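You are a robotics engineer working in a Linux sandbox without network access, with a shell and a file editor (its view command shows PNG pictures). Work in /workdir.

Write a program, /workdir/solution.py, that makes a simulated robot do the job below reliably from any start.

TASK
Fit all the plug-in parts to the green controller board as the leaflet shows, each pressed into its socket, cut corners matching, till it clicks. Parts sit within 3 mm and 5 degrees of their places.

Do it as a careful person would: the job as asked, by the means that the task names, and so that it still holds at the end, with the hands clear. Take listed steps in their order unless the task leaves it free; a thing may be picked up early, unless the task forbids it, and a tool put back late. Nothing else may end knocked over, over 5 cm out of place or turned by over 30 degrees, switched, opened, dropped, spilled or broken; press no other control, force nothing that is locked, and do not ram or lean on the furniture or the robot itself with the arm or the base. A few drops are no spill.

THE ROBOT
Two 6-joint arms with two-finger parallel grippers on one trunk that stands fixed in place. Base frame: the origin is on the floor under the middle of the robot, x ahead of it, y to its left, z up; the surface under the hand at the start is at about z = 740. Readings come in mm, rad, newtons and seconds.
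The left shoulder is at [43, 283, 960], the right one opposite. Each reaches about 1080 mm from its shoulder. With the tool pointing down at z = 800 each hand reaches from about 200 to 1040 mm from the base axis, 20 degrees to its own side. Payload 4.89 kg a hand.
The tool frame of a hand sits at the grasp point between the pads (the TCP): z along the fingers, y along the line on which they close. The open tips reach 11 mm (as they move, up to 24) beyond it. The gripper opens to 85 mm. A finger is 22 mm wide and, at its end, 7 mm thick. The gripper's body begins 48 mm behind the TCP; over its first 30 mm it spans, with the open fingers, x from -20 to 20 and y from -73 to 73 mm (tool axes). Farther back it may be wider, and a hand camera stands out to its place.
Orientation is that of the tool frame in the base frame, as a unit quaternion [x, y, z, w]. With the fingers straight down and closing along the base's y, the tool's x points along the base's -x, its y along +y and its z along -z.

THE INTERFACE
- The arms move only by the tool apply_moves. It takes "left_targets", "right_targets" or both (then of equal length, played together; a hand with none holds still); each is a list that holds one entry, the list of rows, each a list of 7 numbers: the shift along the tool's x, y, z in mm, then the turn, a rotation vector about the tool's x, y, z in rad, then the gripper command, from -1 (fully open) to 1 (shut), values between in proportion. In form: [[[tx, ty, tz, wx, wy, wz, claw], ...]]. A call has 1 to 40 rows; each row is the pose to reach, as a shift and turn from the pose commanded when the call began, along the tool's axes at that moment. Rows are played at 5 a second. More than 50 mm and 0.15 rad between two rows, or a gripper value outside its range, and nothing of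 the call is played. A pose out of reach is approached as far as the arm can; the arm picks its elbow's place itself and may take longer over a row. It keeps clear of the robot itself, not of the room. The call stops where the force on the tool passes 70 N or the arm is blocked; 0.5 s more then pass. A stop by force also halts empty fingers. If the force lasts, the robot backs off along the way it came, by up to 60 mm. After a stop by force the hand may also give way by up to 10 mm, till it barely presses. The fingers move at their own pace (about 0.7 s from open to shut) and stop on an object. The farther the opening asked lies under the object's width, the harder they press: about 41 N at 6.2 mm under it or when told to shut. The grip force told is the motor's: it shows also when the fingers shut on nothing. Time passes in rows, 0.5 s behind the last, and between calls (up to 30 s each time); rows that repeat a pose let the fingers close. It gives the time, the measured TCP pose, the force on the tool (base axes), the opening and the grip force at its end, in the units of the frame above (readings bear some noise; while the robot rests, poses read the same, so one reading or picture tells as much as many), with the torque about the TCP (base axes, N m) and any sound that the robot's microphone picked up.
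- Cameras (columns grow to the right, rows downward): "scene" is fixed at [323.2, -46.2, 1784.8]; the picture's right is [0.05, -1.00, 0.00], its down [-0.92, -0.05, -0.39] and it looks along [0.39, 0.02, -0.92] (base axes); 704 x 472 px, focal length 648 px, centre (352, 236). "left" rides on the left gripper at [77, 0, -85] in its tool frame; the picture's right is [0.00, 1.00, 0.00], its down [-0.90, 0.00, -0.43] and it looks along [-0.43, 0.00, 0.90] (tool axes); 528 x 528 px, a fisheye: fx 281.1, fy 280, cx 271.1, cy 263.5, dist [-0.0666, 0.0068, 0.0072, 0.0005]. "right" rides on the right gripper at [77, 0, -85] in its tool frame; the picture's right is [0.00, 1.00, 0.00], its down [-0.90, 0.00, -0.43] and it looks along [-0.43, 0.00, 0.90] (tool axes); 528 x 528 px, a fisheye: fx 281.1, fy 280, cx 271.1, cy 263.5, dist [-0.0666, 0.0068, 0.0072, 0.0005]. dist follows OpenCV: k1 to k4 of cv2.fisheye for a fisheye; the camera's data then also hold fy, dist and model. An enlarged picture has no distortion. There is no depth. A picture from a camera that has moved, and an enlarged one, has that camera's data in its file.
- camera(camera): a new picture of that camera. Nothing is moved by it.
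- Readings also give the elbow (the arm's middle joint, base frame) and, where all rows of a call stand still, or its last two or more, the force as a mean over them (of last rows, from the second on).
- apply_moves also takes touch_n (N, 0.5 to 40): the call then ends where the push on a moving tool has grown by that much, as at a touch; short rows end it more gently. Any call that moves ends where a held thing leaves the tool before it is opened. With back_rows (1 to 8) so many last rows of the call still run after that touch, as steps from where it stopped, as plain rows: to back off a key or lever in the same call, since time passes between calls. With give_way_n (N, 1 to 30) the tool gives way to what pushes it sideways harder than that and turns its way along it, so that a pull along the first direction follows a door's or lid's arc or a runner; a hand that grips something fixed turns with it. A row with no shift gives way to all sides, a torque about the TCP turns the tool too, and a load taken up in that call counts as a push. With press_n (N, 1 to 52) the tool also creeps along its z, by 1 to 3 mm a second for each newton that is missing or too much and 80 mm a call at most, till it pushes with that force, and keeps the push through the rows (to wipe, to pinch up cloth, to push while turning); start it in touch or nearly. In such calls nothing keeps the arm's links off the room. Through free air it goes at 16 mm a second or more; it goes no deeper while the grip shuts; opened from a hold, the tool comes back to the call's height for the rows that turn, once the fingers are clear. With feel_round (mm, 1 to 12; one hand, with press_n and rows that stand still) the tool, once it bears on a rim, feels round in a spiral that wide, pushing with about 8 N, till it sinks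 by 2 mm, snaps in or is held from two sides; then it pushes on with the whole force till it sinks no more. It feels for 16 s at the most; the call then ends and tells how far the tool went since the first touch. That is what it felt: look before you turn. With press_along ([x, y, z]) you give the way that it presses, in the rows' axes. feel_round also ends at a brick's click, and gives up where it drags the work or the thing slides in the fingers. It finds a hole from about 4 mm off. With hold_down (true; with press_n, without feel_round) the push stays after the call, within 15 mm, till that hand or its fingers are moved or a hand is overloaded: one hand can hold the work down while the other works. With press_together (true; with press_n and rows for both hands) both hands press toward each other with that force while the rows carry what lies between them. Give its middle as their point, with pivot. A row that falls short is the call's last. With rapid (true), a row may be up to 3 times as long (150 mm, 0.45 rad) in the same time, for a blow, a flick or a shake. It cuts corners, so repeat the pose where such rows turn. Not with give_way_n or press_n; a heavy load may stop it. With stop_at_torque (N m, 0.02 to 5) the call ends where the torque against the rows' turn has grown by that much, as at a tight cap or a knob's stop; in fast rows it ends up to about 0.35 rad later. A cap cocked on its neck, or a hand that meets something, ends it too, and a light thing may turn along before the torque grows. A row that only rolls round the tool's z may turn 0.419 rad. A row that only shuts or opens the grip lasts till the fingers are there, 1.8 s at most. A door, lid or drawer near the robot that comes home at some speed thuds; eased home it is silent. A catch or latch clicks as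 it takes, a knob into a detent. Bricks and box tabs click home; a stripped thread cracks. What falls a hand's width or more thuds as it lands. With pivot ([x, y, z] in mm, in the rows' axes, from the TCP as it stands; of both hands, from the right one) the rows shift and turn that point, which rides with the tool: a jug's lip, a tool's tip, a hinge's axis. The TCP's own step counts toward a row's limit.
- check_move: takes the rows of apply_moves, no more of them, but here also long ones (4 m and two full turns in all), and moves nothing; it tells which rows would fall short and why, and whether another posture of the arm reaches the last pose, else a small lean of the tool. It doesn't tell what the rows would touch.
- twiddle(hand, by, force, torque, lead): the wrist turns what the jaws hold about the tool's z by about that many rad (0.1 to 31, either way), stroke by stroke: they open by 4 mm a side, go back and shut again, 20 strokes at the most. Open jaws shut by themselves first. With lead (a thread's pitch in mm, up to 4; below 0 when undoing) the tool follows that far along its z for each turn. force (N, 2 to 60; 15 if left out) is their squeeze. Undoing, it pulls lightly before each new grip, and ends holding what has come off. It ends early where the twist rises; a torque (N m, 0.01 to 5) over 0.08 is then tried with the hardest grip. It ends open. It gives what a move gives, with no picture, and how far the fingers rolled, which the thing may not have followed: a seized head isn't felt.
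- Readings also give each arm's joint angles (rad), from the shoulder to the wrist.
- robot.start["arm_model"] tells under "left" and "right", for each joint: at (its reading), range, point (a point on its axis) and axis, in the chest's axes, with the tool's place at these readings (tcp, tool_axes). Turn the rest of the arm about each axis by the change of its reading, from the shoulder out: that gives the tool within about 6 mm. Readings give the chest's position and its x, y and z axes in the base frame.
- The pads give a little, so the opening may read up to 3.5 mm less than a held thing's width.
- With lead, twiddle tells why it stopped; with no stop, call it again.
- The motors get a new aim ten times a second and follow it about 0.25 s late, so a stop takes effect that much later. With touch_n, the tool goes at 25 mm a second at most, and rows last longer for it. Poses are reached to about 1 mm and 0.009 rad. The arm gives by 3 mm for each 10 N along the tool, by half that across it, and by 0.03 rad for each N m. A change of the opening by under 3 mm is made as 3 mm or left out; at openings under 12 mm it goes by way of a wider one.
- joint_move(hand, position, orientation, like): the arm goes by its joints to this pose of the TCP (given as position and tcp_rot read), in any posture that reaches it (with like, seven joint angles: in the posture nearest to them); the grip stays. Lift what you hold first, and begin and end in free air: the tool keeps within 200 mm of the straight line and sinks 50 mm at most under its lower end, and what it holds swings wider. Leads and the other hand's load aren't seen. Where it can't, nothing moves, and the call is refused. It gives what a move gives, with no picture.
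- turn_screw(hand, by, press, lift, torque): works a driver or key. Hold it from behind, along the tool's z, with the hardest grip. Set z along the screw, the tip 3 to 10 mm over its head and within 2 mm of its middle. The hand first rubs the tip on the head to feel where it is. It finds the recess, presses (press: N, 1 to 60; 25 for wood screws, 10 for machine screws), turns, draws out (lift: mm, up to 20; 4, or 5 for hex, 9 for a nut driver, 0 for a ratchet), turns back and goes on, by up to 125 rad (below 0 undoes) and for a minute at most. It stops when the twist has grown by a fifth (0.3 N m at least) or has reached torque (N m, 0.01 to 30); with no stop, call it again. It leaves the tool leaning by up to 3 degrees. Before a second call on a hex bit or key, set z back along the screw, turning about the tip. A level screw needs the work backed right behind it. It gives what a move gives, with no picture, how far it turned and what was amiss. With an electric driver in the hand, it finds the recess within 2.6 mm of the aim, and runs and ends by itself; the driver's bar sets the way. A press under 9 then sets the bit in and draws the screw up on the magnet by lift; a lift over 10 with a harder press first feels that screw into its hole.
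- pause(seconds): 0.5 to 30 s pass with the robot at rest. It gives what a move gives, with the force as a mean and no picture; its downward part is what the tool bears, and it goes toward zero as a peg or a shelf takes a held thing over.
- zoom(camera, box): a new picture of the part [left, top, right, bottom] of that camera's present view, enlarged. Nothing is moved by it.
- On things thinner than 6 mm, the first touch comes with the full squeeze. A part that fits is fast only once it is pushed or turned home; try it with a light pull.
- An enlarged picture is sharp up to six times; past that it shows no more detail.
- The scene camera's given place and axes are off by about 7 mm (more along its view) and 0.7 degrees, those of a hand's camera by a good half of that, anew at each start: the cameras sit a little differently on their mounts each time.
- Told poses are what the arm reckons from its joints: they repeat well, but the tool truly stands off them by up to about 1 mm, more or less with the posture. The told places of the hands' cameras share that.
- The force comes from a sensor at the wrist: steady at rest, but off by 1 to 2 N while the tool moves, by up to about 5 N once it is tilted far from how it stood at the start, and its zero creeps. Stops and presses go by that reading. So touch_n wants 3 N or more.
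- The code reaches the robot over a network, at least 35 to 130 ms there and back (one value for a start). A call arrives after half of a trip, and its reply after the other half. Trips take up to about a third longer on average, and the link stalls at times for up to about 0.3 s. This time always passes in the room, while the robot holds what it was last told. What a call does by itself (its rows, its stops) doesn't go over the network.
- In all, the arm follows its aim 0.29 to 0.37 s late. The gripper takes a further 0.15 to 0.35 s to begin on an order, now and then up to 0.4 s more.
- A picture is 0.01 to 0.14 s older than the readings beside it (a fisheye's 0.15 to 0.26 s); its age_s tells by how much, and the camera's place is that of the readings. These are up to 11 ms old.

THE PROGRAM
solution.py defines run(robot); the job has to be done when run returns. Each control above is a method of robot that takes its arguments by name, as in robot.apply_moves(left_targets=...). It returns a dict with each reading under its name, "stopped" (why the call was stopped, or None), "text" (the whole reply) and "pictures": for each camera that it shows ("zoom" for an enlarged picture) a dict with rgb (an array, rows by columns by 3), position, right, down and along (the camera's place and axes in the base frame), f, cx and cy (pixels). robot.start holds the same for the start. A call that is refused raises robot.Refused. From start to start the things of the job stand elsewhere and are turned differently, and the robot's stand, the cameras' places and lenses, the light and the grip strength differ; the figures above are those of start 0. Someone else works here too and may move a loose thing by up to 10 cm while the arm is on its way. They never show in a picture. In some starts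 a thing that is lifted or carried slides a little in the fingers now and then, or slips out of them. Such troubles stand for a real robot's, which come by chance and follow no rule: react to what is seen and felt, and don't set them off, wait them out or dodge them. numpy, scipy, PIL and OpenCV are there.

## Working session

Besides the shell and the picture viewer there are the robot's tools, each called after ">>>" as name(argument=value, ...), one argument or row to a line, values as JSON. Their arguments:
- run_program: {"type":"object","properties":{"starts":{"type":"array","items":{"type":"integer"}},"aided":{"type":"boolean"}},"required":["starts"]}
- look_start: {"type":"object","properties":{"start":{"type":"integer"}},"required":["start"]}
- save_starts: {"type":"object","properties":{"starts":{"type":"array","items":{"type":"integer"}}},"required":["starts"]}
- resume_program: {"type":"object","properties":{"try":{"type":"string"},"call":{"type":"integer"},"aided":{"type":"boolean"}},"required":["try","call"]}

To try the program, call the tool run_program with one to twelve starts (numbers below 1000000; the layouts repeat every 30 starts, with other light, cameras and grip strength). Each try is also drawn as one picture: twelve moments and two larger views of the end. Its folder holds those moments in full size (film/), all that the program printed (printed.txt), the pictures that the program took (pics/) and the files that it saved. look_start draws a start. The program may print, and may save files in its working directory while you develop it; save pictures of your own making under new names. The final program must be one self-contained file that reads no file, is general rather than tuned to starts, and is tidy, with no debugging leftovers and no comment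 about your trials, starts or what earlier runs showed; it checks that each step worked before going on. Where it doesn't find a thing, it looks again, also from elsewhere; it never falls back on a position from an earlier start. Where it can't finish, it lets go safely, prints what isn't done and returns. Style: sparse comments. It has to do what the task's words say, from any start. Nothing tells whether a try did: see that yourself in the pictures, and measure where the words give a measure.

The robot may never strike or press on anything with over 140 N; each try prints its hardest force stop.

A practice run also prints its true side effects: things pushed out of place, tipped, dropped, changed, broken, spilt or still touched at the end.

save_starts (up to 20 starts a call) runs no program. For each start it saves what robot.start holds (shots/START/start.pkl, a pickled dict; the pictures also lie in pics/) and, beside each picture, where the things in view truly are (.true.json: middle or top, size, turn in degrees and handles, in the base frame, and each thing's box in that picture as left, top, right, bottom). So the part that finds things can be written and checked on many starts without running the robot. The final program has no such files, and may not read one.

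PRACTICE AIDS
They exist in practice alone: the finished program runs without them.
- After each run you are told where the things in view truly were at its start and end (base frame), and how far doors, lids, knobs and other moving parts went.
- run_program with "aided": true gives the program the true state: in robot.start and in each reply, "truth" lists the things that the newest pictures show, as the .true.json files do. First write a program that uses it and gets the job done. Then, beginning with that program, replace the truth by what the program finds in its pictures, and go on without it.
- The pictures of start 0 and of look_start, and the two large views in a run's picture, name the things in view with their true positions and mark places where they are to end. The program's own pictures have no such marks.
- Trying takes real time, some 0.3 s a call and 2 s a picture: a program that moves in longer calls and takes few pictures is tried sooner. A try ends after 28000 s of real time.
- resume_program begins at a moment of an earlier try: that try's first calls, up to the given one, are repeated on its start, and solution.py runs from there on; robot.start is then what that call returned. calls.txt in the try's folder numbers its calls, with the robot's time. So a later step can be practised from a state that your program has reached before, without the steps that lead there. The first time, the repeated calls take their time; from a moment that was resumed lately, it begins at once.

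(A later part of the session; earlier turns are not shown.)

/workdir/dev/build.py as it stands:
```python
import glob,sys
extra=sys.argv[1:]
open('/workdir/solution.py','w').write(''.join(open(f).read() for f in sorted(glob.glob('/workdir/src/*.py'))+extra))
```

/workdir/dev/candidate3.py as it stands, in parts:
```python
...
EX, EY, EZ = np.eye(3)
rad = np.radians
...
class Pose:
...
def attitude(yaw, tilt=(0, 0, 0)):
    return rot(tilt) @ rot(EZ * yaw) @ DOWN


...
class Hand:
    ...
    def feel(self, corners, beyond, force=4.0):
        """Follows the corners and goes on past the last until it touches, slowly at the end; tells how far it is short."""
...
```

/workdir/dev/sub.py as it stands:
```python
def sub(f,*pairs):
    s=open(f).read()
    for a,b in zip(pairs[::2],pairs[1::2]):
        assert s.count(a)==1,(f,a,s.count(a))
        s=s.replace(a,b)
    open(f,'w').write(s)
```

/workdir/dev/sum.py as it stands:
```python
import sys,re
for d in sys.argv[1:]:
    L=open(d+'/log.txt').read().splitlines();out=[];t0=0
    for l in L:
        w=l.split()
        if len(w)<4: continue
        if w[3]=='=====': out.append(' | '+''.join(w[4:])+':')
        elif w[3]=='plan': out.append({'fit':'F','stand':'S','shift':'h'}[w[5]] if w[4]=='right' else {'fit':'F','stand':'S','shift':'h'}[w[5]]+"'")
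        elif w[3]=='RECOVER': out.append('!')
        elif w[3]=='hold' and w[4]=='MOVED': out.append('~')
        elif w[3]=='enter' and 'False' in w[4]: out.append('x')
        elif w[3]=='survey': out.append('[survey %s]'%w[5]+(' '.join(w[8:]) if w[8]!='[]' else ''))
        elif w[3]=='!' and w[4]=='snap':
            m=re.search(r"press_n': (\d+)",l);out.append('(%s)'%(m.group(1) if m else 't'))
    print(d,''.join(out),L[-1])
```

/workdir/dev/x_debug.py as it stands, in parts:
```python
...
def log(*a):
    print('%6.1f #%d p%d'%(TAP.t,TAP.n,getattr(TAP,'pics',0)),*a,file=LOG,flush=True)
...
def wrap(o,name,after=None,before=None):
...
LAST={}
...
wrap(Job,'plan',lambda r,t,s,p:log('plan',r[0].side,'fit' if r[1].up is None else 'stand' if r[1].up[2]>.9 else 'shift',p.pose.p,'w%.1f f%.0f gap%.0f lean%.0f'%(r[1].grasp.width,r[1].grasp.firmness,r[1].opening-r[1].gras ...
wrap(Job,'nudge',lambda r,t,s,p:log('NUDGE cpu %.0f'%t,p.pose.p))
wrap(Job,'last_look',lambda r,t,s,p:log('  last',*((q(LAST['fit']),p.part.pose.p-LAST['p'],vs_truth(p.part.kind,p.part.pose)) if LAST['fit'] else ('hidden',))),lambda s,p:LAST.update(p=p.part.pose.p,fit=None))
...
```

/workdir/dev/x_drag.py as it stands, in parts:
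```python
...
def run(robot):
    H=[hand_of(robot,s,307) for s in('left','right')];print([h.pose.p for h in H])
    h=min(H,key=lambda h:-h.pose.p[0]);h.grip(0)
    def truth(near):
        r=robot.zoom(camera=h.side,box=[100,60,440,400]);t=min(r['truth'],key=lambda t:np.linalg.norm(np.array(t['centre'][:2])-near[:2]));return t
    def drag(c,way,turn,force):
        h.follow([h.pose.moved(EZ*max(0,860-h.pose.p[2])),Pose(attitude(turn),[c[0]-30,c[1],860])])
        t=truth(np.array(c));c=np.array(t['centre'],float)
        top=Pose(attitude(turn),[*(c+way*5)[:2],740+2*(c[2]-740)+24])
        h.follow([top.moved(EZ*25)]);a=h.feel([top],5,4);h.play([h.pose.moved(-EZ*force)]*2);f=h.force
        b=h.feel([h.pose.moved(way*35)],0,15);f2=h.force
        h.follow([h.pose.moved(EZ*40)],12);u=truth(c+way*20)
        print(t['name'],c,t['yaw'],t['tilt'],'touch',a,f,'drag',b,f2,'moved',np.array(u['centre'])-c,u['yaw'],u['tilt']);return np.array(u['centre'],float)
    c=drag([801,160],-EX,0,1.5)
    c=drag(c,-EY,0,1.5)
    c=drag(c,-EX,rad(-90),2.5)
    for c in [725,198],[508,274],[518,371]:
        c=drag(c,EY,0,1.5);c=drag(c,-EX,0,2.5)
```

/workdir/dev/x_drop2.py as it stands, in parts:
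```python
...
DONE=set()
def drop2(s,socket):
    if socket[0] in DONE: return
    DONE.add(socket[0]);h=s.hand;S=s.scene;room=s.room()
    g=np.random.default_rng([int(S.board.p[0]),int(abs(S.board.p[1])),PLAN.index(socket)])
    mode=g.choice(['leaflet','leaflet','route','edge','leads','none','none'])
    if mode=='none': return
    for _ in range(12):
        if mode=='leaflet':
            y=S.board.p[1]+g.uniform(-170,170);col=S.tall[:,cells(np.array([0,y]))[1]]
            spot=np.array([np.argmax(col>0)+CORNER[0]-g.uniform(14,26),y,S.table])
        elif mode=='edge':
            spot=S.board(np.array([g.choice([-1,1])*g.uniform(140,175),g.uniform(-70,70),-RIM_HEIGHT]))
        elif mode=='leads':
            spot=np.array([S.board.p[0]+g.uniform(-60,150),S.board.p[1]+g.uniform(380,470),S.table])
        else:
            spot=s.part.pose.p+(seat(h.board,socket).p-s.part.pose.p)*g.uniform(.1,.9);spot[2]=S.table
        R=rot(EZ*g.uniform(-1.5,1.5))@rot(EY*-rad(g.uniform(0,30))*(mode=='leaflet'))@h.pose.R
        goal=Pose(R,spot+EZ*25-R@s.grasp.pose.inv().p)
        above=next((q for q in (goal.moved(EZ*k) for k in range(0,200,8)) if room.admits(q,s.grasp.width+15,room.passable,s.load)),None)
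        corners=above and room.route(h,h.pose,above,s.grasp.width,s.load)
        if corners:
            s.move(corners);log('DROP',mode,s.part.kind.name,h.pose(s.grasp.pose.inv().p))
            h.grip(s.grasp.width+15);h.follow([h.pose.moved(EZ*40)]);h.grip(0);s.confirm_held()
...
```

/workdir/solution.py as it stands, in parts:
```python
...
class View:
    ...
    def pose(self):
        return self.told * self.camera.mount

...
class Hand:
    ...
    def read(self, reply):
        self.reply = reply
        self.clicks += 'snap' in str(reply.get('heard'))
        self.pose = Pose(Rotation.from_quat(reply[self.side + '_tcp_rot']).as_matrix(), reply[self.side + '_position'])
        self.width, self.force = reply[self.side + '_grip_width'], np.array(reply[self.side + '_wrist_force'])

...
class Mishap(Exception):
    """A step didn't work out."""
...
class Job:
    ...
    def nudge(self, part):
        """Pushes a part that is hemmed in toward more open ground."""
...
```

View /workdir/pics/m.png

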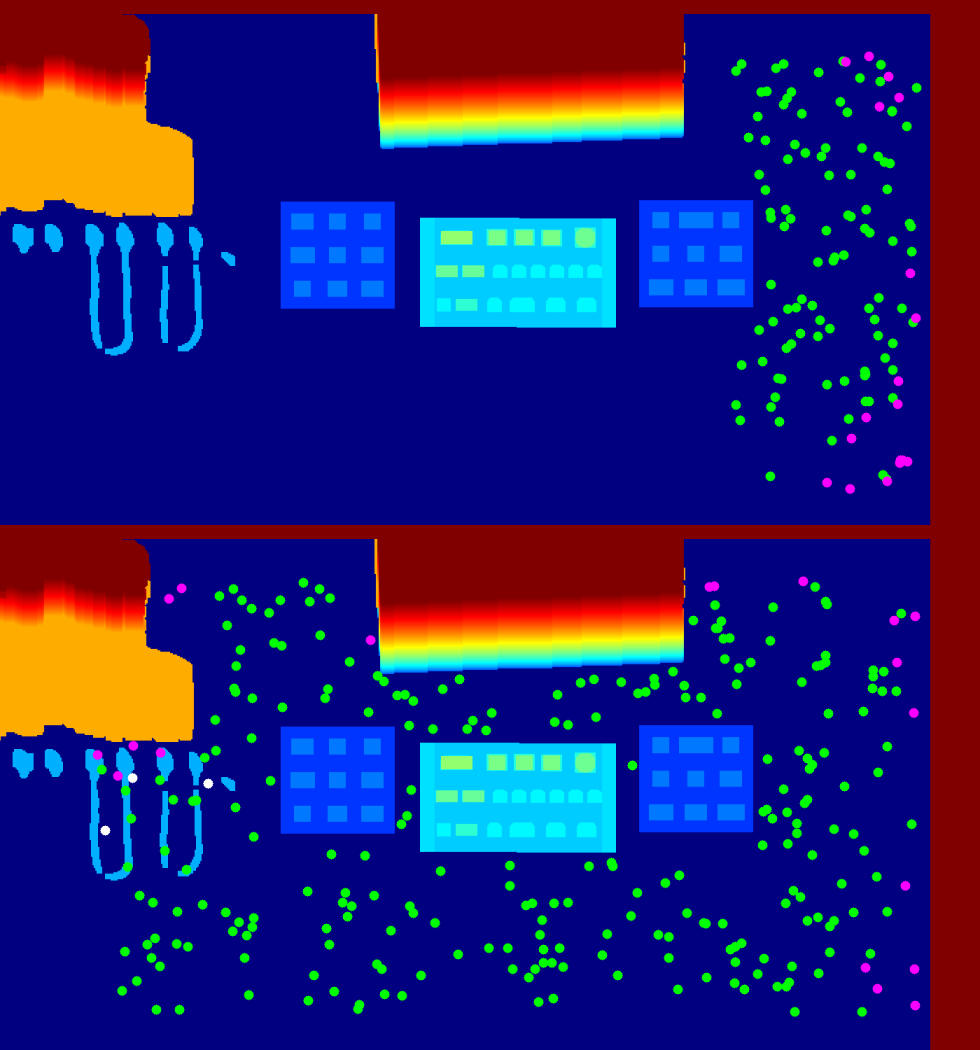

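```bash
cd /workdir; PYTHONPATH=dev python3 - <<'E'
from sub import sub
sub('dev/x_drag.py','def drag(c,way,turn,force):','def drag(c,way,turn,lean,force=2):',
"top=Pose(attitude(turn),[*(c+way*5)[:2],740+2*(c[2]-740)+24])","R=attitude(turn,np.cross(EZ,way)*rad(lean));top=Pose(R,[*(c+way*8)[:2],740+2*(c[2]-740)+3]-R[:,2]*24)",
"a=h.feel([top],5,4)","a=h.feel([top],9,4)","print(t['name'],","print(lean,t['name'],",
"""c=drag([801,160],-EX,0,1.5)
    c=drag(c,-EY,0,1.5)
    c=drag(c,-EX,rad(-90),2.5)""","""c=drag([801,160],-EX,0,30)
    c=drag(c,-EX,0,18)""",
"for c in [725,198],[508,274],[518,371]:","for c in [508,274],[518,371]:",
"c=drag(c,EY,0,1.5);c=drag(c,-EX,0,2.5)","c=drag(c,-EY,rad(90),30);c=drag(c,-EX,0,30);c=drag(c,EY,0,18);c=drag(c,-EY,0,30)")
E
python3 dev/build.py dev/x_drag.py
```

```text
(no output)
```

>>> resume_program(
  try="057_start307",
  call=949,
  aided=true,
)

```text
start 307: the program ran to its end; ended at 1788 s after 81 calls; force stops 0; side effects: none; picture: runs/060_start307/film.png
truly, at the start (base frame, mm): grey timer module middle [848.0, -206.0, 747.0], turned -177.0 degrees; blue relay board middle [648.0, -394.0, 749.0], turned 115.0 degrees; blue relay board middle [465.0, 45.0, 749.0], turned -34.0 degrees; blue relay board middle [394.0, 162.0, 749.0], turned -113.0 degrees; black buzzer board middle [578.0, 296.0, 760.0], turned 60.0 degrees; orange fuse carrier middle [737.0, 393.0, 746.0], turned -95.0 degrees; red fuse carrier middle [474.0, -191.0, 746.0], turned -15.0 degrees; red lamp board middle [518.0, 371.0, 748.0], turned -24.0 degrees; yellow lamp board middle [750.0, -224.0, 748.0], turned -146.0 degrees; green lamp board middle [708.0, 285.0, 755.0], turned -103.0 degrees; green lamp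 board middle [614.0, -155.0, 749.0], turned 180.0 degrees; red lamp board middle [548.0, -187.0, 749.0], turned 56.0 degrees; yellow lamp board middle [725.0, 198.0, 750.0], turned 111.0 degrees; white coding block middle [683.0, -240.0, 762.0], turned 114.0 degrees; orange terminal block middle [508.0, 274.0, 747.0], turned 157.0 degrees; grey terminal block middle [786.0, -283.0, 747.0], turned -121.0 degrees
truly, at the end (base frame, mm): grey timer module middle [660.0, 98.0, 778.0], turned -89.0 degrees; blue relay board middle [660.0, -38.0, 775.0], turned -90.0 degrees; blue relay board middle [660.0, 40.0, 775.0], turned -90.0 degrees; blue relay board middle [660.0, 1.0, 775.0], turned -90.0 degrees; black buzzer board middle [660.0, -86.0, 774.0], turned -92.0 degrees; orange fuse carrier middle [612.0, 112.0, 773.0], turned -91.0 degrees; red fuse carrier middle [612.0, 74.0, 773.0], turned -90.0 degrees; red lamp board middle [522.0, 377.0, 748.0], turned -22.0 degrees; yellow lamp board middle [750.0, -224.0, 748.0], turned -146.0 degrees; green lamp board middle [786.0, 154.0, 748.0], turned -71.0 degrees; green lamp board middle [612.0, -18.0, 777.0], turned -90.0 degrees; red lamp board middle [548.0, -187.0, 749.0], turned 56.0 degrees; yellow lamp board middle [725.0, 198.0, 750.0], turned 111.0 degrees; white coding block middle [683.0, -240.0, 760.0], turned 113.0 degrees; orange terminal block middle [511.0, 279.0, 747.0], turned 160.0 degrees; grey terminal block middle [786.0, -283.0, 747.0], turned -121.0 degrees
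[array([727.7, 112.6, 814.5]), array([ 300. , -330.4, 1089.6])]
30 green lamp board [801. 160. 748.] 7.0 94 touch (True, np.float64(-3.7821994261595187)) [ 0.8 -0.3  4.1] drag (False, np.float64(0.20000000000004547)) [1.1 0.1 0.6] moved [ 0. -2.  0.] 6.0 94
18 green lamp board [801. 158. 748.] 6.0 94 touch (True, np.float64(-3.929786000599642)) [0.2 0.2 4.7] drag (False, np.float64(0.10000000000002274)) [ 0.8 -0.1  1.3] moved [-15.  -4.   0.] -71.0 96
30 orange terminal block [508. 274. 747.] 157.0 90 touch (True, np.float64(-2.9791078657717196)) [-0.8 -0.1  5. ] drag (False, np.float64(0.39999999999997726)) [0.  0.8 0.1] moved [2. 1. 0.] 159.0 90
30 orange terminal block [510. 275. 747.] 159.0 90 touch (True, np.float64(-2.179477433573295)) [ 0.5 -0.3  5.1] drag (False, np.float64(-0.19999999999998863)) [ 0.5 -0.4  1.1] moved [0. 0. 0.] 159.0 90
18 orange terminal block [510. 275. 747.] 159.0 90 touch (True, np.float64(-1.3257462740889006)) [-0.5  0.4  6.1] drag (False, np.float64(0.6000000000000227)) [0.5 0.2 1.2] moved [3. 2. 0.] 160.0 90
30 orange terminal block [513. 277. 747.] 160.0 90 touch (True, np.float64(-2.7743640271968726)) [-1.2  0.2  5.5] drag (False, np.float64(0.5)) [-0.6  1.1 -0.5] moved [-2.  2.  0.] 160.0 90
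30 red lamp board [518. 371. 748.] -24.0 94 touch (True, np.float64(-4.272511756359246)) [-1.3 -1.3  5.3] drag (False, np.float64(-0.10000000000002274)) [0.2 1.  0. ] moved [2. 3. 0.] -26.0 94
30 red lamp board [520. 374. 748.] -26.0 94 touch (True, np.float64(-7.3057220853457805)) [ 0.5 -0.9  6.3] drag (False, np.float64(0.6000000000000227)) [ 0.7 -1.2  1. ] moved [1. 0. 0.] -24.0 94
18 red lamp board [521. 374. 748.] -24.0 94 touch (True, np.float64(-3.722997357108457)) [0.6 0.9 5.6] drag (False, np.float64(0.0999999999999659)) [ 0.8 -0.2  0.1] moved [-1.  1.  0.] -23.0 94
30 red lamp board [520. 375. 748.] -23.0 94 touch (True, np.float64(-4.088053524995713)) [-0.9 -1.1  5.6] drag (False, np.float64(0.6999999999999886)) [0.4 0.6 0.4] moved [2. 2. 0.] -22.0 94
```

```bash
cd /workdir; cat >> dev/x_drop2.py <<'E'
FORCED=set()
def force(s,part):
    if len(DONE)>len(FORCED) and LAST.pop('dropped',0) and len(DONE)%2:
        log('FORCED');s.nudge(part);raise Mishap('forced nudge')
wrap(Job,'plan',None,force)
E
sed -i "s/s.move(corners);log('DROP'/LAST['dropped']=1;s.move(corners);log('DROP'/" dev/x_drop2.py
PYTHONPATH=dev python3 - <<'E'
from sub import sub
sub('dev/x_debug.py',"wrap(Job,'nudge',lambda r,t,s,p:log('NUDGE cpu %.0f'%t,p.pose.p))","wrap(Job,'nudge',lambda r,t,s,p:log('NUDGE cpu %.0f'%t,p.pose.p,s.lost_at is not None and 2*(s.lost_at-p.pose.p)))")
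E
python3 dev/build.py dev/x_debug.py dev/x_drop2.py; python3 -c "import ast;ast.parse(open('solution.py').read())"
```

```text
(no output)
```

>>> run_program(
  starts=[307,313,322,316],
  aided=true,
)

```text
start 307: the program ran to its end; ended at 3426 s after 2078 calls; force stops 0; side effects: none; picture: runs/061_start307/film.png
truly, at the start (base frame, mm): grey timer module middle [848.0, -206.0, 747.0], turned -177.0 degrees; blue relay board middle [648.0, -394.0, 749.0], turned 115.0 degrees; blue relay board middle [465.0, 45.0, 749.0], turned -34.0 degrees; blue relay board middle [394.0, 162.0, 749.0], turned -113.0 degrees; black buzzer board middle [578.0, 296.0, 760.0], turned 60.0 degrees; orange fuse carrier middle [737.0, 393.0, 746.0], turned -95.0 degrees; red fuse carrier middle [474.0, -191.0, 746.0], turned -15.0 degrees; red lamp board middle [518.0, 371.0, 748.0], turned -24.0 degrees; yellow lamp board middle [750.0, -224.0, 748.0], turned -146.0 degrees; green lamp board middle [708.0, 285.0, 755.0], turned -103.0 degrees; green lamp board middle [614.0, -155.0, 749.0], turned 180.0 degrees; red lamp board middle [548.0, -187.0, 749.0], turned 56.0 degrees; yellow lamp board middle [725.0, 198.0, 750.0], turned 111.0 degrees; white coding block middle [683.0, -240.0, 762.0], turned 114.0 degrees; orange terminal block middle [508.0, 274.0, 747.0], turned 157.0 degrees; grey terminal block middle [786.0, -283.0, 747.0], turned -121.0 degrees
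truly, at the end (base frame, mm): grey timer module middle [660.0, 98.0, 778.0], turned -90.0 degrees; blue relay board middle [660.0, -38.0, 775.0], turned -90.0 degrees; blue relay board middle [660.0, 40.0, 775.0], turned -90.0 degrees; blue relay board middle [660.0, 1.0, 775.0], turned -90.0 degrees; black buzzer board middle [660.0, -86.0, 774.0], turned -91.0 degrees; orange fuse carrier middle [612.0, 112.0, 773.0], turned -90.0 degrees; red fuse carrier middle [612.0, 74.0, 773.0], turned -91.0 degrees; red lamp board middle [612.0, -72.0, 777.0], turned -91.0 degrees; yellow lamp board middle [612.0, -99.0, 777.0], turned -90.0 degrees; green lamp board middle [612.0, -45.0, 777.0], turned -89.0 degrees; green lamp board middle [612.0, -18.0, 777.0], turned -90.0 degrees; red lamp board middle [612.0, 36.0, 777.0], turned -90.0 degrees; yellow lamp board middle [612.0, 9.0, 777.0], turned -90.0 degrees; white coding block middle [564.0, 116.0, 774.0], turned -90.0 degrees; orange terminal block middle [564.0, 44.0, 773.0], turned -90.0 degrees; grey terminal block middle [564.0, 4.0, 773.0], turned -90.0 degrees
BZ1: the buzzer has slipped out
BZ1: forced nudge
TIMER: stopped in row 15 (right hand): the held thing left the tool; the commanded pose is now the measured one
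K2: the relay has slipped out
K3: stopped in row 9 (right hand): the held thing left the tool; the commanded pose is now the measured one
K3: stopped in row 9 (right hand): the held thing left the tool; the commanded pose is now the measured one
F2: stopped in row 5 (right hand): the held thing left the tool; the commanded pose is now the measured one
F1: the orange fuse has slipped out
F1: forced nudge
GREEN 1: the green lamp has slipped out
GREEN 1: no room to take the green lamp
GREEN 2: the green lamp has slipped out
GREEN 2: forced nudge
YELLOW 2: the yellow lamp has slipped out
YELLOW 2: forced nudge
RED 1: the red lamp has slipped out
RED 2: the red lamp has slipped out
RED 2: forced nudge
12 V IN: the orange terminal has slipped out
12 V IN: forced nudge
OUT B: the green terminal has slipped out
All parts are fitted.

start 313: the program ran to its end; ended at 3895 s after 2233 calls; force stops 0; side effects: none; picture: runs/061_start313/film.png
truly, at the start (base frame, mm): grey timer module middle [492.0, -87.0, 747.0], turned -109.0 degrees; blue relay board middle [370.0, -110.0, 749.0], turned 33.0 degrees; blue relay board middle [789.0, 278.0, 749.0], turned -138.0 degrees; blue relay board middle [737.0, 59.0, 749.0], turned -174.0 degrees; black buzzer board middle [633.0, 415.0, 753.0], turned -46.0 degrees; orange fuse carrier middle [769.0, 371.0, 746.0], turned 47.0 degrees; red fuse carrier middle [730.0, -65.0, 746.0], turned 124.0 degrees; red lamp board middle [732.0, 123.0, 748.0], turned -33.0 degrees; yellow lamp board middle [729.0, -286.0, 748.0], turned 121.0 degrees; green lamp board middle [732.0, 234.0, 748.0], turned 94.0 degrees; green lamp board middle [547.0, -224.0, 748.0], turned 161.0 degrees; red lamp board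 middle [569.0, -288.0, 755.0], turned 179.0 degrees; yellow lamp board middle [517.0, 382.0, 748.0], turned 80.0 degrees; white coding block middle [401.0, -360.0, 746.0], turned -136.0 degrees; orange terminal block middle [511.0, 271.0, 747.0], turned 123.0 degrees; grey terminal block middle [742.0, -365.0, 747.0], turned 121.0 degrees
truly, at the end (base frame, mm): grey timer module middle [660.0, 98.0, 778.0], turned -90.0 degrees; blue relay board middle [660.0, 40.0, 775.0], turned -90.0 degrees; blue relay board middle [660.0, -38.0, 775.0], turned -90.0 degrees; blue relay board middle [660.0, 1.0, 775.0], turned -90.0 degrees; black buzzer board middle [660.0, -86.0, 774.0], turned -91.0 degrees; orange fuse carrier middle [612.0, 112.0, 773.0], turned -90.0 degrees; red fuse carrier middle [612.0, 74.0, 773.0], turned -90.0 degrees; red lamp board middle [612.0, 36.0, 777.0], turned -90.0 degrees; yellow lamp board middle [612.0, -99.0, 777.0], turned -90.0 degrees; green lamp board middle [612.0, -45.0, 777.0], turned -91.0 degrees; green lamp board middle [612.0, -18.0, 777.0], turned -90.0 degrees; red lamp board middle [612.0, -72.0, 777.0], turned -90.0 degrees; yellow lamp board middle [612.0, 9.0, 777.0], turned -90.0 degrees; white coding block middle [564.0, 116.0, 774.0], turned -90.0 degrees; orange terminal block middle [564.0, 44.0, 773.0], turned -90.0 degrees; grey terminal block middle [564.0, 4.0, 773.0], turned -90.0 degrees
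BZ1: the buzzer has slipped out
BZ1: forced nudge
TIMER: the timer has slipped out
K2: the relay has slipped out
K3: the relay has slipped out
K3: forced nudge
F1: the orange fuse has slipped out
F1: forced nudge
GREEN 1: the green lamp has slipped out
GREEN 1: no room to take the green lamp
GREEN 2: the green lamp has slipped out
GREEN 2: forced nudge
YELLOW 2: the yellow lamp has slipped out
YELLOW 2: forced nudge
RED 1: the red lamp has slipped out
RED 1: no room to take the red lamp
RED 1: no room to take the red lamp
RED 2: the red lamp has slipped out
RED 2: forced nudge
RED 2: no room to take the red lamp
RED 2: no room to take the red lamp
RED 2: no room to take the red lamp
12 V IN: the orange terminal has slipped out
12 V IN: forced nudge
OUT B: the green terminal has slipped out
All parts are fitted.

start 322: the program ran to its end; ended at 3556 s after 2048 calls; force stops 1, the hardest at 81 N; side effects: none; picture: runs/061_start322/film.png
truly, at the start (base frame, mm): grey timer module middle [688.0, -42.0, 747.0], turned 90.0 degrees; blue relay board middle [716.0, -362.0, 749.0], turned -60.0 degrees; blue relay board middle [389.0, 105.0, 749.0], turned 18.0 degrees; blue relay board middle [707.0, 133.0, 749.0], turned 103.0 degrees; black buzzer board middle [390.0, 34.0, 753.0], turned -105.0 degrees; orange fuse carrier middle [701.0, 335.0, 746.0], turned 13.0 degrees; red fuse carrier middle [541.0, -444.0, 746.0], turned -108.0 degrees; red lamp board middle [560.0, 121.0, 749.0], turned 175.0 degrees; yellow lamp board middle [421.0, -173.0, 748.0], turned -70.0 degrees; green lamp board middle [449.0, 306.0, 748.0], turned -92.0 degrees; green lamp board middle [651.0, -235.0, 755.0], turned -175.0 degrees; red lamp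 board middle [709.0, -237.0, 748.0], turned 144.0 degrees; yellow lamp board middle [698.0, 43.0, 748.0], turned -131.0 degrees; white coding block middle [465.0, -278.0, 746.0], turned 115.0 degrees; orange terminal block middle [464.0, 141.0, 747.0], turned 67.0 degrees; grey terminal block middle [699.0, -311.0, 747.0], turned -178.0 degrees
truly, at the end (base frame, mm): grey timer module middle [610.0, 48.0, 778.0], turned -90.0 degrees; blue relay board middle [610.0, -88.0, 775.0], turned -90.0 degrees; blue relay board middle [610.0, -10.0, 775.0], turned -90.0 degrees; blue relay board middle [610.0, -49.0, 775.0], turned -90.0 degrees; black buzzer board middle [610.0, -136.0, 774.0], turned -90.0 degrees; orange fuse carrier middle [562.0, 62.0, 773.0], turned -90.0 degrees; red fuse carrier middle [562.0, 24.0, 773.0], turned -90.0 degrees; red lamp board middle [562.0, -14.0, 777.0], turned -90.0 degrees; yellow lamp board middle [562.0, -41.0, 777.0], turned -90.0 degrees; green lamp board middle [562.0, -68.0, 777.0], turned -90.0 degrees; green lamp board middle [562.0, -95.0, 777.0], turned -90.0 degrees; red lamp board middle [562.0, -122.0, 777.0], turned -90.0 degrees; yellow lamp board middle [562.0, -149.0, 777.0], turned -90.0 degrees; white coding block middle [514.0, 66.0, 774.0], turned -90.0 degrees; orange terminal block middle [514.0, -6.0, 773.0], turned -90.0 degrees; grey terminal block middle [514.0, -46.0, 773.0], turned -90.0 degrees
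BZ1: the buzzer has slipped out
BZ1: forced nudge
TIMER: the timer is not where it was seen
TIMER: the timer has slipped out
K1: the relay has slipped out
K1: forced nudge
K2: the relay has slipped out
F1: the orange fuse has slipped out
F1: forced nudge
GREEN 1: the green lamp has slipped out
YELLOW 2: the yellow lamp doesn't go in
RED 1: the red lamp has slipped out
RED 2: the red lamp has slipped out
RED 2: forced nudge
CALL KEYS: the grey terminal has slipped out
12 V IN: the orange terminal has slipped out
12 V IN: forced nudge
CODE: the coding block has slipped out
OUT B: the green terminal has slipped out
OUT B: the green terminal doesn't go in
All parts are fitted.

start 316: the program ran to its end; ended at 3686 s after 2214 calls; force stops 0; side effects: none; picture: runs/061_start316/film.png
truly, at the start (base frame, mm): grey timer module middle [785.0, -167.0, 747.0], turned -21.0 degrees; blue relay board middle [445.0, -355.0, 749.0], turned -8.0 degrees; blue relay board middle [912.0, 209.0, 749.0], turned 60.0 degrees; blue relay board middle [734.0, 195.0, 756.0], turned -105.0 degrees; black buzzer board middle [549.0, 181.0, 753.0], turned 146.0 degrees; orange fuse carrier middle [663.0, 312.0, 750.0], turned 88.0 degrees; red fuse carrier middle [794.0, -34.0, 746.0], turned -33.0 degrees; red lamp board middle [479.0, 152.0, 748.0], turned 125.0 degrees; yellow lamp board middle [767.0, -393.0, 748.0], turned 29.0 degrees; green lamp board middle [854.0, 260.0, 748.0], turned 47.0 degrees; green lamp board middle [512.0, -238.0, 748.0], turned -94.0 degrees; red lamp board middle [698.0, -312.0, 755.0], turned 121.0 degrees; yellow lamp board middle [718.0, 324.0, 748.0], turned 160.0 degrees; white coding block middle [536.0,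 -181.0, 746.0], turned 58.0 degrees; orange terminal block middle [791.0, 118.0, 747.0], turned -51.0 degrees; grey terminal block middle [656.0, -264.0, 754.0], turned 64.0 degrees
truly, at the end (base frame, mm): grey timer module middle [709.0, 48.0, 778.0], turned -89.0 degrees; blue relay board middle [709.0, -49.0, 775.0], turned -89.0 degrees; blue relay board middle [709.0, -88.0, 775.0], turned -89.0 degrees; blue relay board middle [709.0, -10.0, 775.0], turned -89.0 degrees; black buzzer board middle [710.0, -136.0, 774.0], turned -91.0 degrees; orange fuse carrier middle [661.0, 62.0, 773.0], turned -90.0 degrees; red fuse carrier middle [661.0, 24.0, 773.0], turned -90.0 degrees; red lamp board middle [661.0, -122.0, 777.0], turned -89.0 degrees; yellow lamp board middle [662.0, -149.0, 777.0], turned -90.0 degrees; green lamp board middle [661.0, -95.0, 777.0], turned -90.0 degrees; green lamp board middle [661.0, -68.0, 777.0], turned -90.0 degrees; red lamp board middle [661.0, -14.0, 777.0], turned -89.0 degrees; yellow lamp board middle [661.0, -41.0, 777.0], turned -90.0 degrees; white coding block middle [613.0, 66.0, 774.0], turned -90.0 degrees; orange terminal block middle [613.0, -6.0, 773.0], turned -90.0 degrees; grey terminal block middle [613.0, -46.0, 773.0], turned -90.0 degrees
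BZ1: the buzzer has slipped out
BZ1: forced nudge
TIMER: the timer has slipped out
K1: the relay has slipped out
K1: forced nudge
K2: stopped in row 6 (right hand): the held thing left the tool; the commanded pose is now the measured one
K2: the relay has slipped out
F2: the red fuse has slipped out
F2: no room to take the red fuse
F1: the orange fuse has slipped out
F1: forced nudge
GREEN 1: the green lamp has slipped out
RED 1: the red lamp has slipped out
RED 2: stopped in row 9 (right hand): the held thing left the tool; the commanded pose is now the measured one
RED 2: no room to take the red lamp
RED 2: the red lamp has slipped out
RED 2: forced nudge
12 V IN: the orange terminal has slipped out
12 V IN: forced nudge
CODE: the coding block has slipped out
OUT A: the green terminal has slipped out
OUT A: forced nudge
OUT B: the green terminal has slipped out
All parts are fitted.
```

```bash
cd /workdir; python3 dev/sum.py runs/061_*; grep -n "   !" runs/061_start322/log.txt | grep -v snap | cut -c1-220; grep -h "NUDGE" -A8 runs/061_start313/log.txt | grep "NUDGE\|examine" | cut -c1-150
```

```text
runs/061_start307 [survey 114] | BZ1:F'!!F'(30) | TIMER:h~SF!Fx~(20) | K1:SF(20) | K2:h'SF!hSF(30) | K3:SF!h!hS~F~(20) | F2:SF!SF(20) | F1:S'F'!!h'S'F'(47) | GREEN1:hSF!!hS~F(30) | GREEN2:h'S'F'!!h'S'F'(30) | YELLOW1:h'S'F'(20) | YELLOW2:SF!!hSF(20) | RED1:SF!hSF(12) | RED2:S'~F'!!h'S'~F'(30) | CALLKEYS:SF(30) | 12VIN:S'F'!!h'S'F'(30) | CODE:F(30) | OUTA:h'S'F'(30) | OUTB:h~SF!h'S'F'~(30) 3426.3 #2078 p775 end cpu 313 mem 937
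runs/061_start313 [survey 104] | BZ1:F'!!S'F'(30) | TIMER:S'F'!S'F'(20) | K1:SF(12) | K2:hSF!hSF(20) | K3:S'F'!!h'S'F'(20) | F2:h'S'F'(47) | F1:S'F'!!h'S'F'(30) | GREEN1:hSF!!hSF(30) | GREEN2:S'F'!!h'S'F'(20) | YELLOW1:S'F'(30) | YELLOW2:hSF!!hSF(20) | RED1:h'S'F'!!!hSF'(30) | RED2:hSF!!!!!h'S'F'(30) | CALLKEYS:SF(30) | 12VIN:S'F'!!h'S'F'x(12) | CODE:hSF(30) | OUTA:S'F'(20) | OUTB:hSF!h'S'F'(30) 3894.5 #2233 p841 end cpu 367 mem 974
runs/061_start316 [survey 106] | BZ1:F'!!h'S'~F'(30) | TIMER:S~F!hSF(20) | K1:S'F'!!F'(12) | K2:h!hSF!hSF(12) | K3:h'S'F'(20) | F2:h'S'F'!!h'~S'F'(30) | F1:S'~S'F'!!F'(47) | GREEN1:SF!hSF(30) | GREEN2:h'~S'F'(30) | YELLOW1:S'~F'(20) | YELLOW2:S~F(12) | RED1:S'F'!h~SF(12) | RED2:h!!hSF!!h'S'F'(40) | CALLKEYS:S~F(40) | 12VIN:h'S'F'!!h'S'F'(12) | CODE:SF!hSF(30) | OUTA:SF!!hSF(30) | OUTB:h'S'F'!S~F(30) 3685.6 #2214 p834 end cpu 270 mem 812
runs/061_start322 [survey 102] | BZ1:F!!hSF(20) | TIMER:!hSF!hSF(30) | K1:S'F'!!h'S'F'(30) | K2:h'S'F'!hSF(30) | K3:SF(20) | F2:hSF(30) | F1:S'F'!!hSF(30) | GREEN1:hSF!h'S'F'(30) | GREEN2:h'S'F'(12) | YELLOW1:hSF(20) | YELLOW2:hSFxx!F(12) | RED1:S'F'!S'F'(20) | RED2:hSF!!hSF(20) | CALLKEYS:SF!hSF(20) | 12VIN:S'F'!!h'S'F'(30) | CODE:SF!F(20) | OUTA:hSF(12) | OUTB:S'F'!S'F'xxxx!F(20) 3555.7 #2048 p740 end cpu 273 mem 928
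694:2899.6 #1680 p611    ! None stopped in row 6 (left hand): the force on the tool passed its limit at 81 N (the readings are from after the stop); the commanded pose is now the mea {'touch_n': 10}
 226.1 #119 p53 NUDGE cpu 2 [578.  414.4 753.2] [-56.   0.   0.]
 254.0 #144 p70 examine buzzer [528.  408.5 753.2] up [ 0. -0.  1.] e0.77 c0.46 2 moved [ 0.3 -0.2 -0.1]  err [ 0.  -1.5  0.2] tilt 0/0
 952.7 #524 p199 NUDGE cpu 2 [577.8 418.6 754.2] [-39.6 -39.6   0. ]
 970.6 #547 p216 examine relay [479.3 417.3 749.6] up [-0.  -1.  -0.1] e0.72 c0.63 2 moved [-0.   0.2 -0. ] flip err [ 0.3 -0.7  0.6] tilt 96/97
1301.5 #736 p273 NUDGE cpu 1 [616.6 166.  746.1] [-38.6  10.4   0. ]
1323.7 #759 p290 examine orange fuse [599.1 170.3 746.2] up [-0.  1. -0.] e0.77 c0.47 2 moved [-0.4  0.7 -0. ]  err [ 0.1 -0.7  0.2] tilt 90/90
1598.6 #907 p336 NUDGE cpu 0 [791.  -82.6 748.5] [-38.6 -10.4   0. ]
1628.7 #930 p353 examine green lamp [778.2 -85.7 748.3] up [-0.   1.  -0.1] e0.69 c0.48 2 moved [-0.2 -0.   0.1]  err [0.2 0.3 0.3] tilt 94/95
1841.1 #1053 p395 NUDGE cpu 0 [777.4  74.3 748.1] [-38.6  10.4   0. ]
1863.1 #1076 p412 examine green lamp [775.4  76.5 748.1] up [-0.  -1.  -0.1] e0.66 c0.50 2 moved [-0.1  0.2  0. ] flip err [-0.6 -0.5  0.1] tilt 94/93
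2209.5 #1260 p469 NUDGE cpu 1 [515.7 -65.1 748.1] [-40.   0.   0.]
2230.5 #1283 p486 examine yellow lamp [516.5 -64.3 748.1] up [ 0.  -1.  -0.1] e0.60 c0.50 2 moved [ 0.  -0.7  0. ] flip err [ 0.5 -0.3  0.1] tilt 94/9
2483.7 #1421 p532 NUDGE cpu 1 [ 670.6 -144.5  748.4] [ 38.6 -10.4   0. ]
2504.7 #1444 p549 examine red lamp [ 666.5 -143.9  748.4] up [ 1.  -0.  -0.1] e0.67 c0.56 2 moved [ 0.8 -0.1 -0.1]  err [1.5 0.1 0.4] tilt 96/96
2522.4 #1450 p549 NUDGE cpu 1 [ 666.5 -143.9  748.4] [ 25.5 -25.5   0. ]
2546.2 #1474 p566 examine red lamp [ 672.5 -154.7  748.1] up [ 0.   1.  -0.1] e0.79 c0.63 2 moved [-1.2 -0.8 -0.1]  err [-0.5 -0.7  0.1] tilt 94/94
2824.1 #1620 p612 NUDGE cpu 0 [787.2  61.3 748.2] [-40.   0.   0.]
2841.1 #1643 p629 examine red lamp [785.1  60.9 748.2] up [-0.   1.  -0.1] e0.68 c0.48 2 moved [-0.8 -0.3  0. ]  err [-0.9 -0.1  0.2] tilt 94/93
2858.7 #1649 p629 NUDGE cpu 0 [785.1  60.9 748.2] [-38.6  10.4   0. ]
2885.9 #1674 p646 examine red lamp [779.9  61.6 748.1] up [-0.   1.  -0.1] e0.78 c0.57 2 moved [-0.9 -1.5 -0. ]  err [-1.1 -1.4  0.1] tilt 94/93
2906.9 #1681 p646 NUDGE cpu 0 [779.9  61.6 748.1] [-10.4  38.6   0. ]
2932.2 #1705 p663 examine red lamp [780.3  59.9 748.2] up [-0.   1.  -0.1] e0.79 c0.60 2 moved [-0.6 -0.2  0. ]  err [-0.7 -1.1  0.2] tilt 94/93
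2950.9 #1712 p663 NUDGE cpu 0 [780.3  59.9 748.2] [-38.6  10.4   0. ]
2972.2 #1736 p680 examine red lamp [769.1  66.2 748.1] up [-0.   1.  -0.1] e0.76 c0.52 2 moved [-0.4 -0.3 -0. ]  err [-0.9 -1.8  0.1] tilt 94/93
3283.4 #1907 p733 NUDGE cpu 0 [760.1  46.2 748. ] [-20.  -34.6   0. ]
3308.6 #1931 p750 examine orange terminal [758.7  46.5 748. ] up [ 1. -0. -0.] e0.76 c0.52 2 moved [ 0.  -0.5 -0. ]  err [-0.3 -1.5 -0. ] tilt 90/90
```

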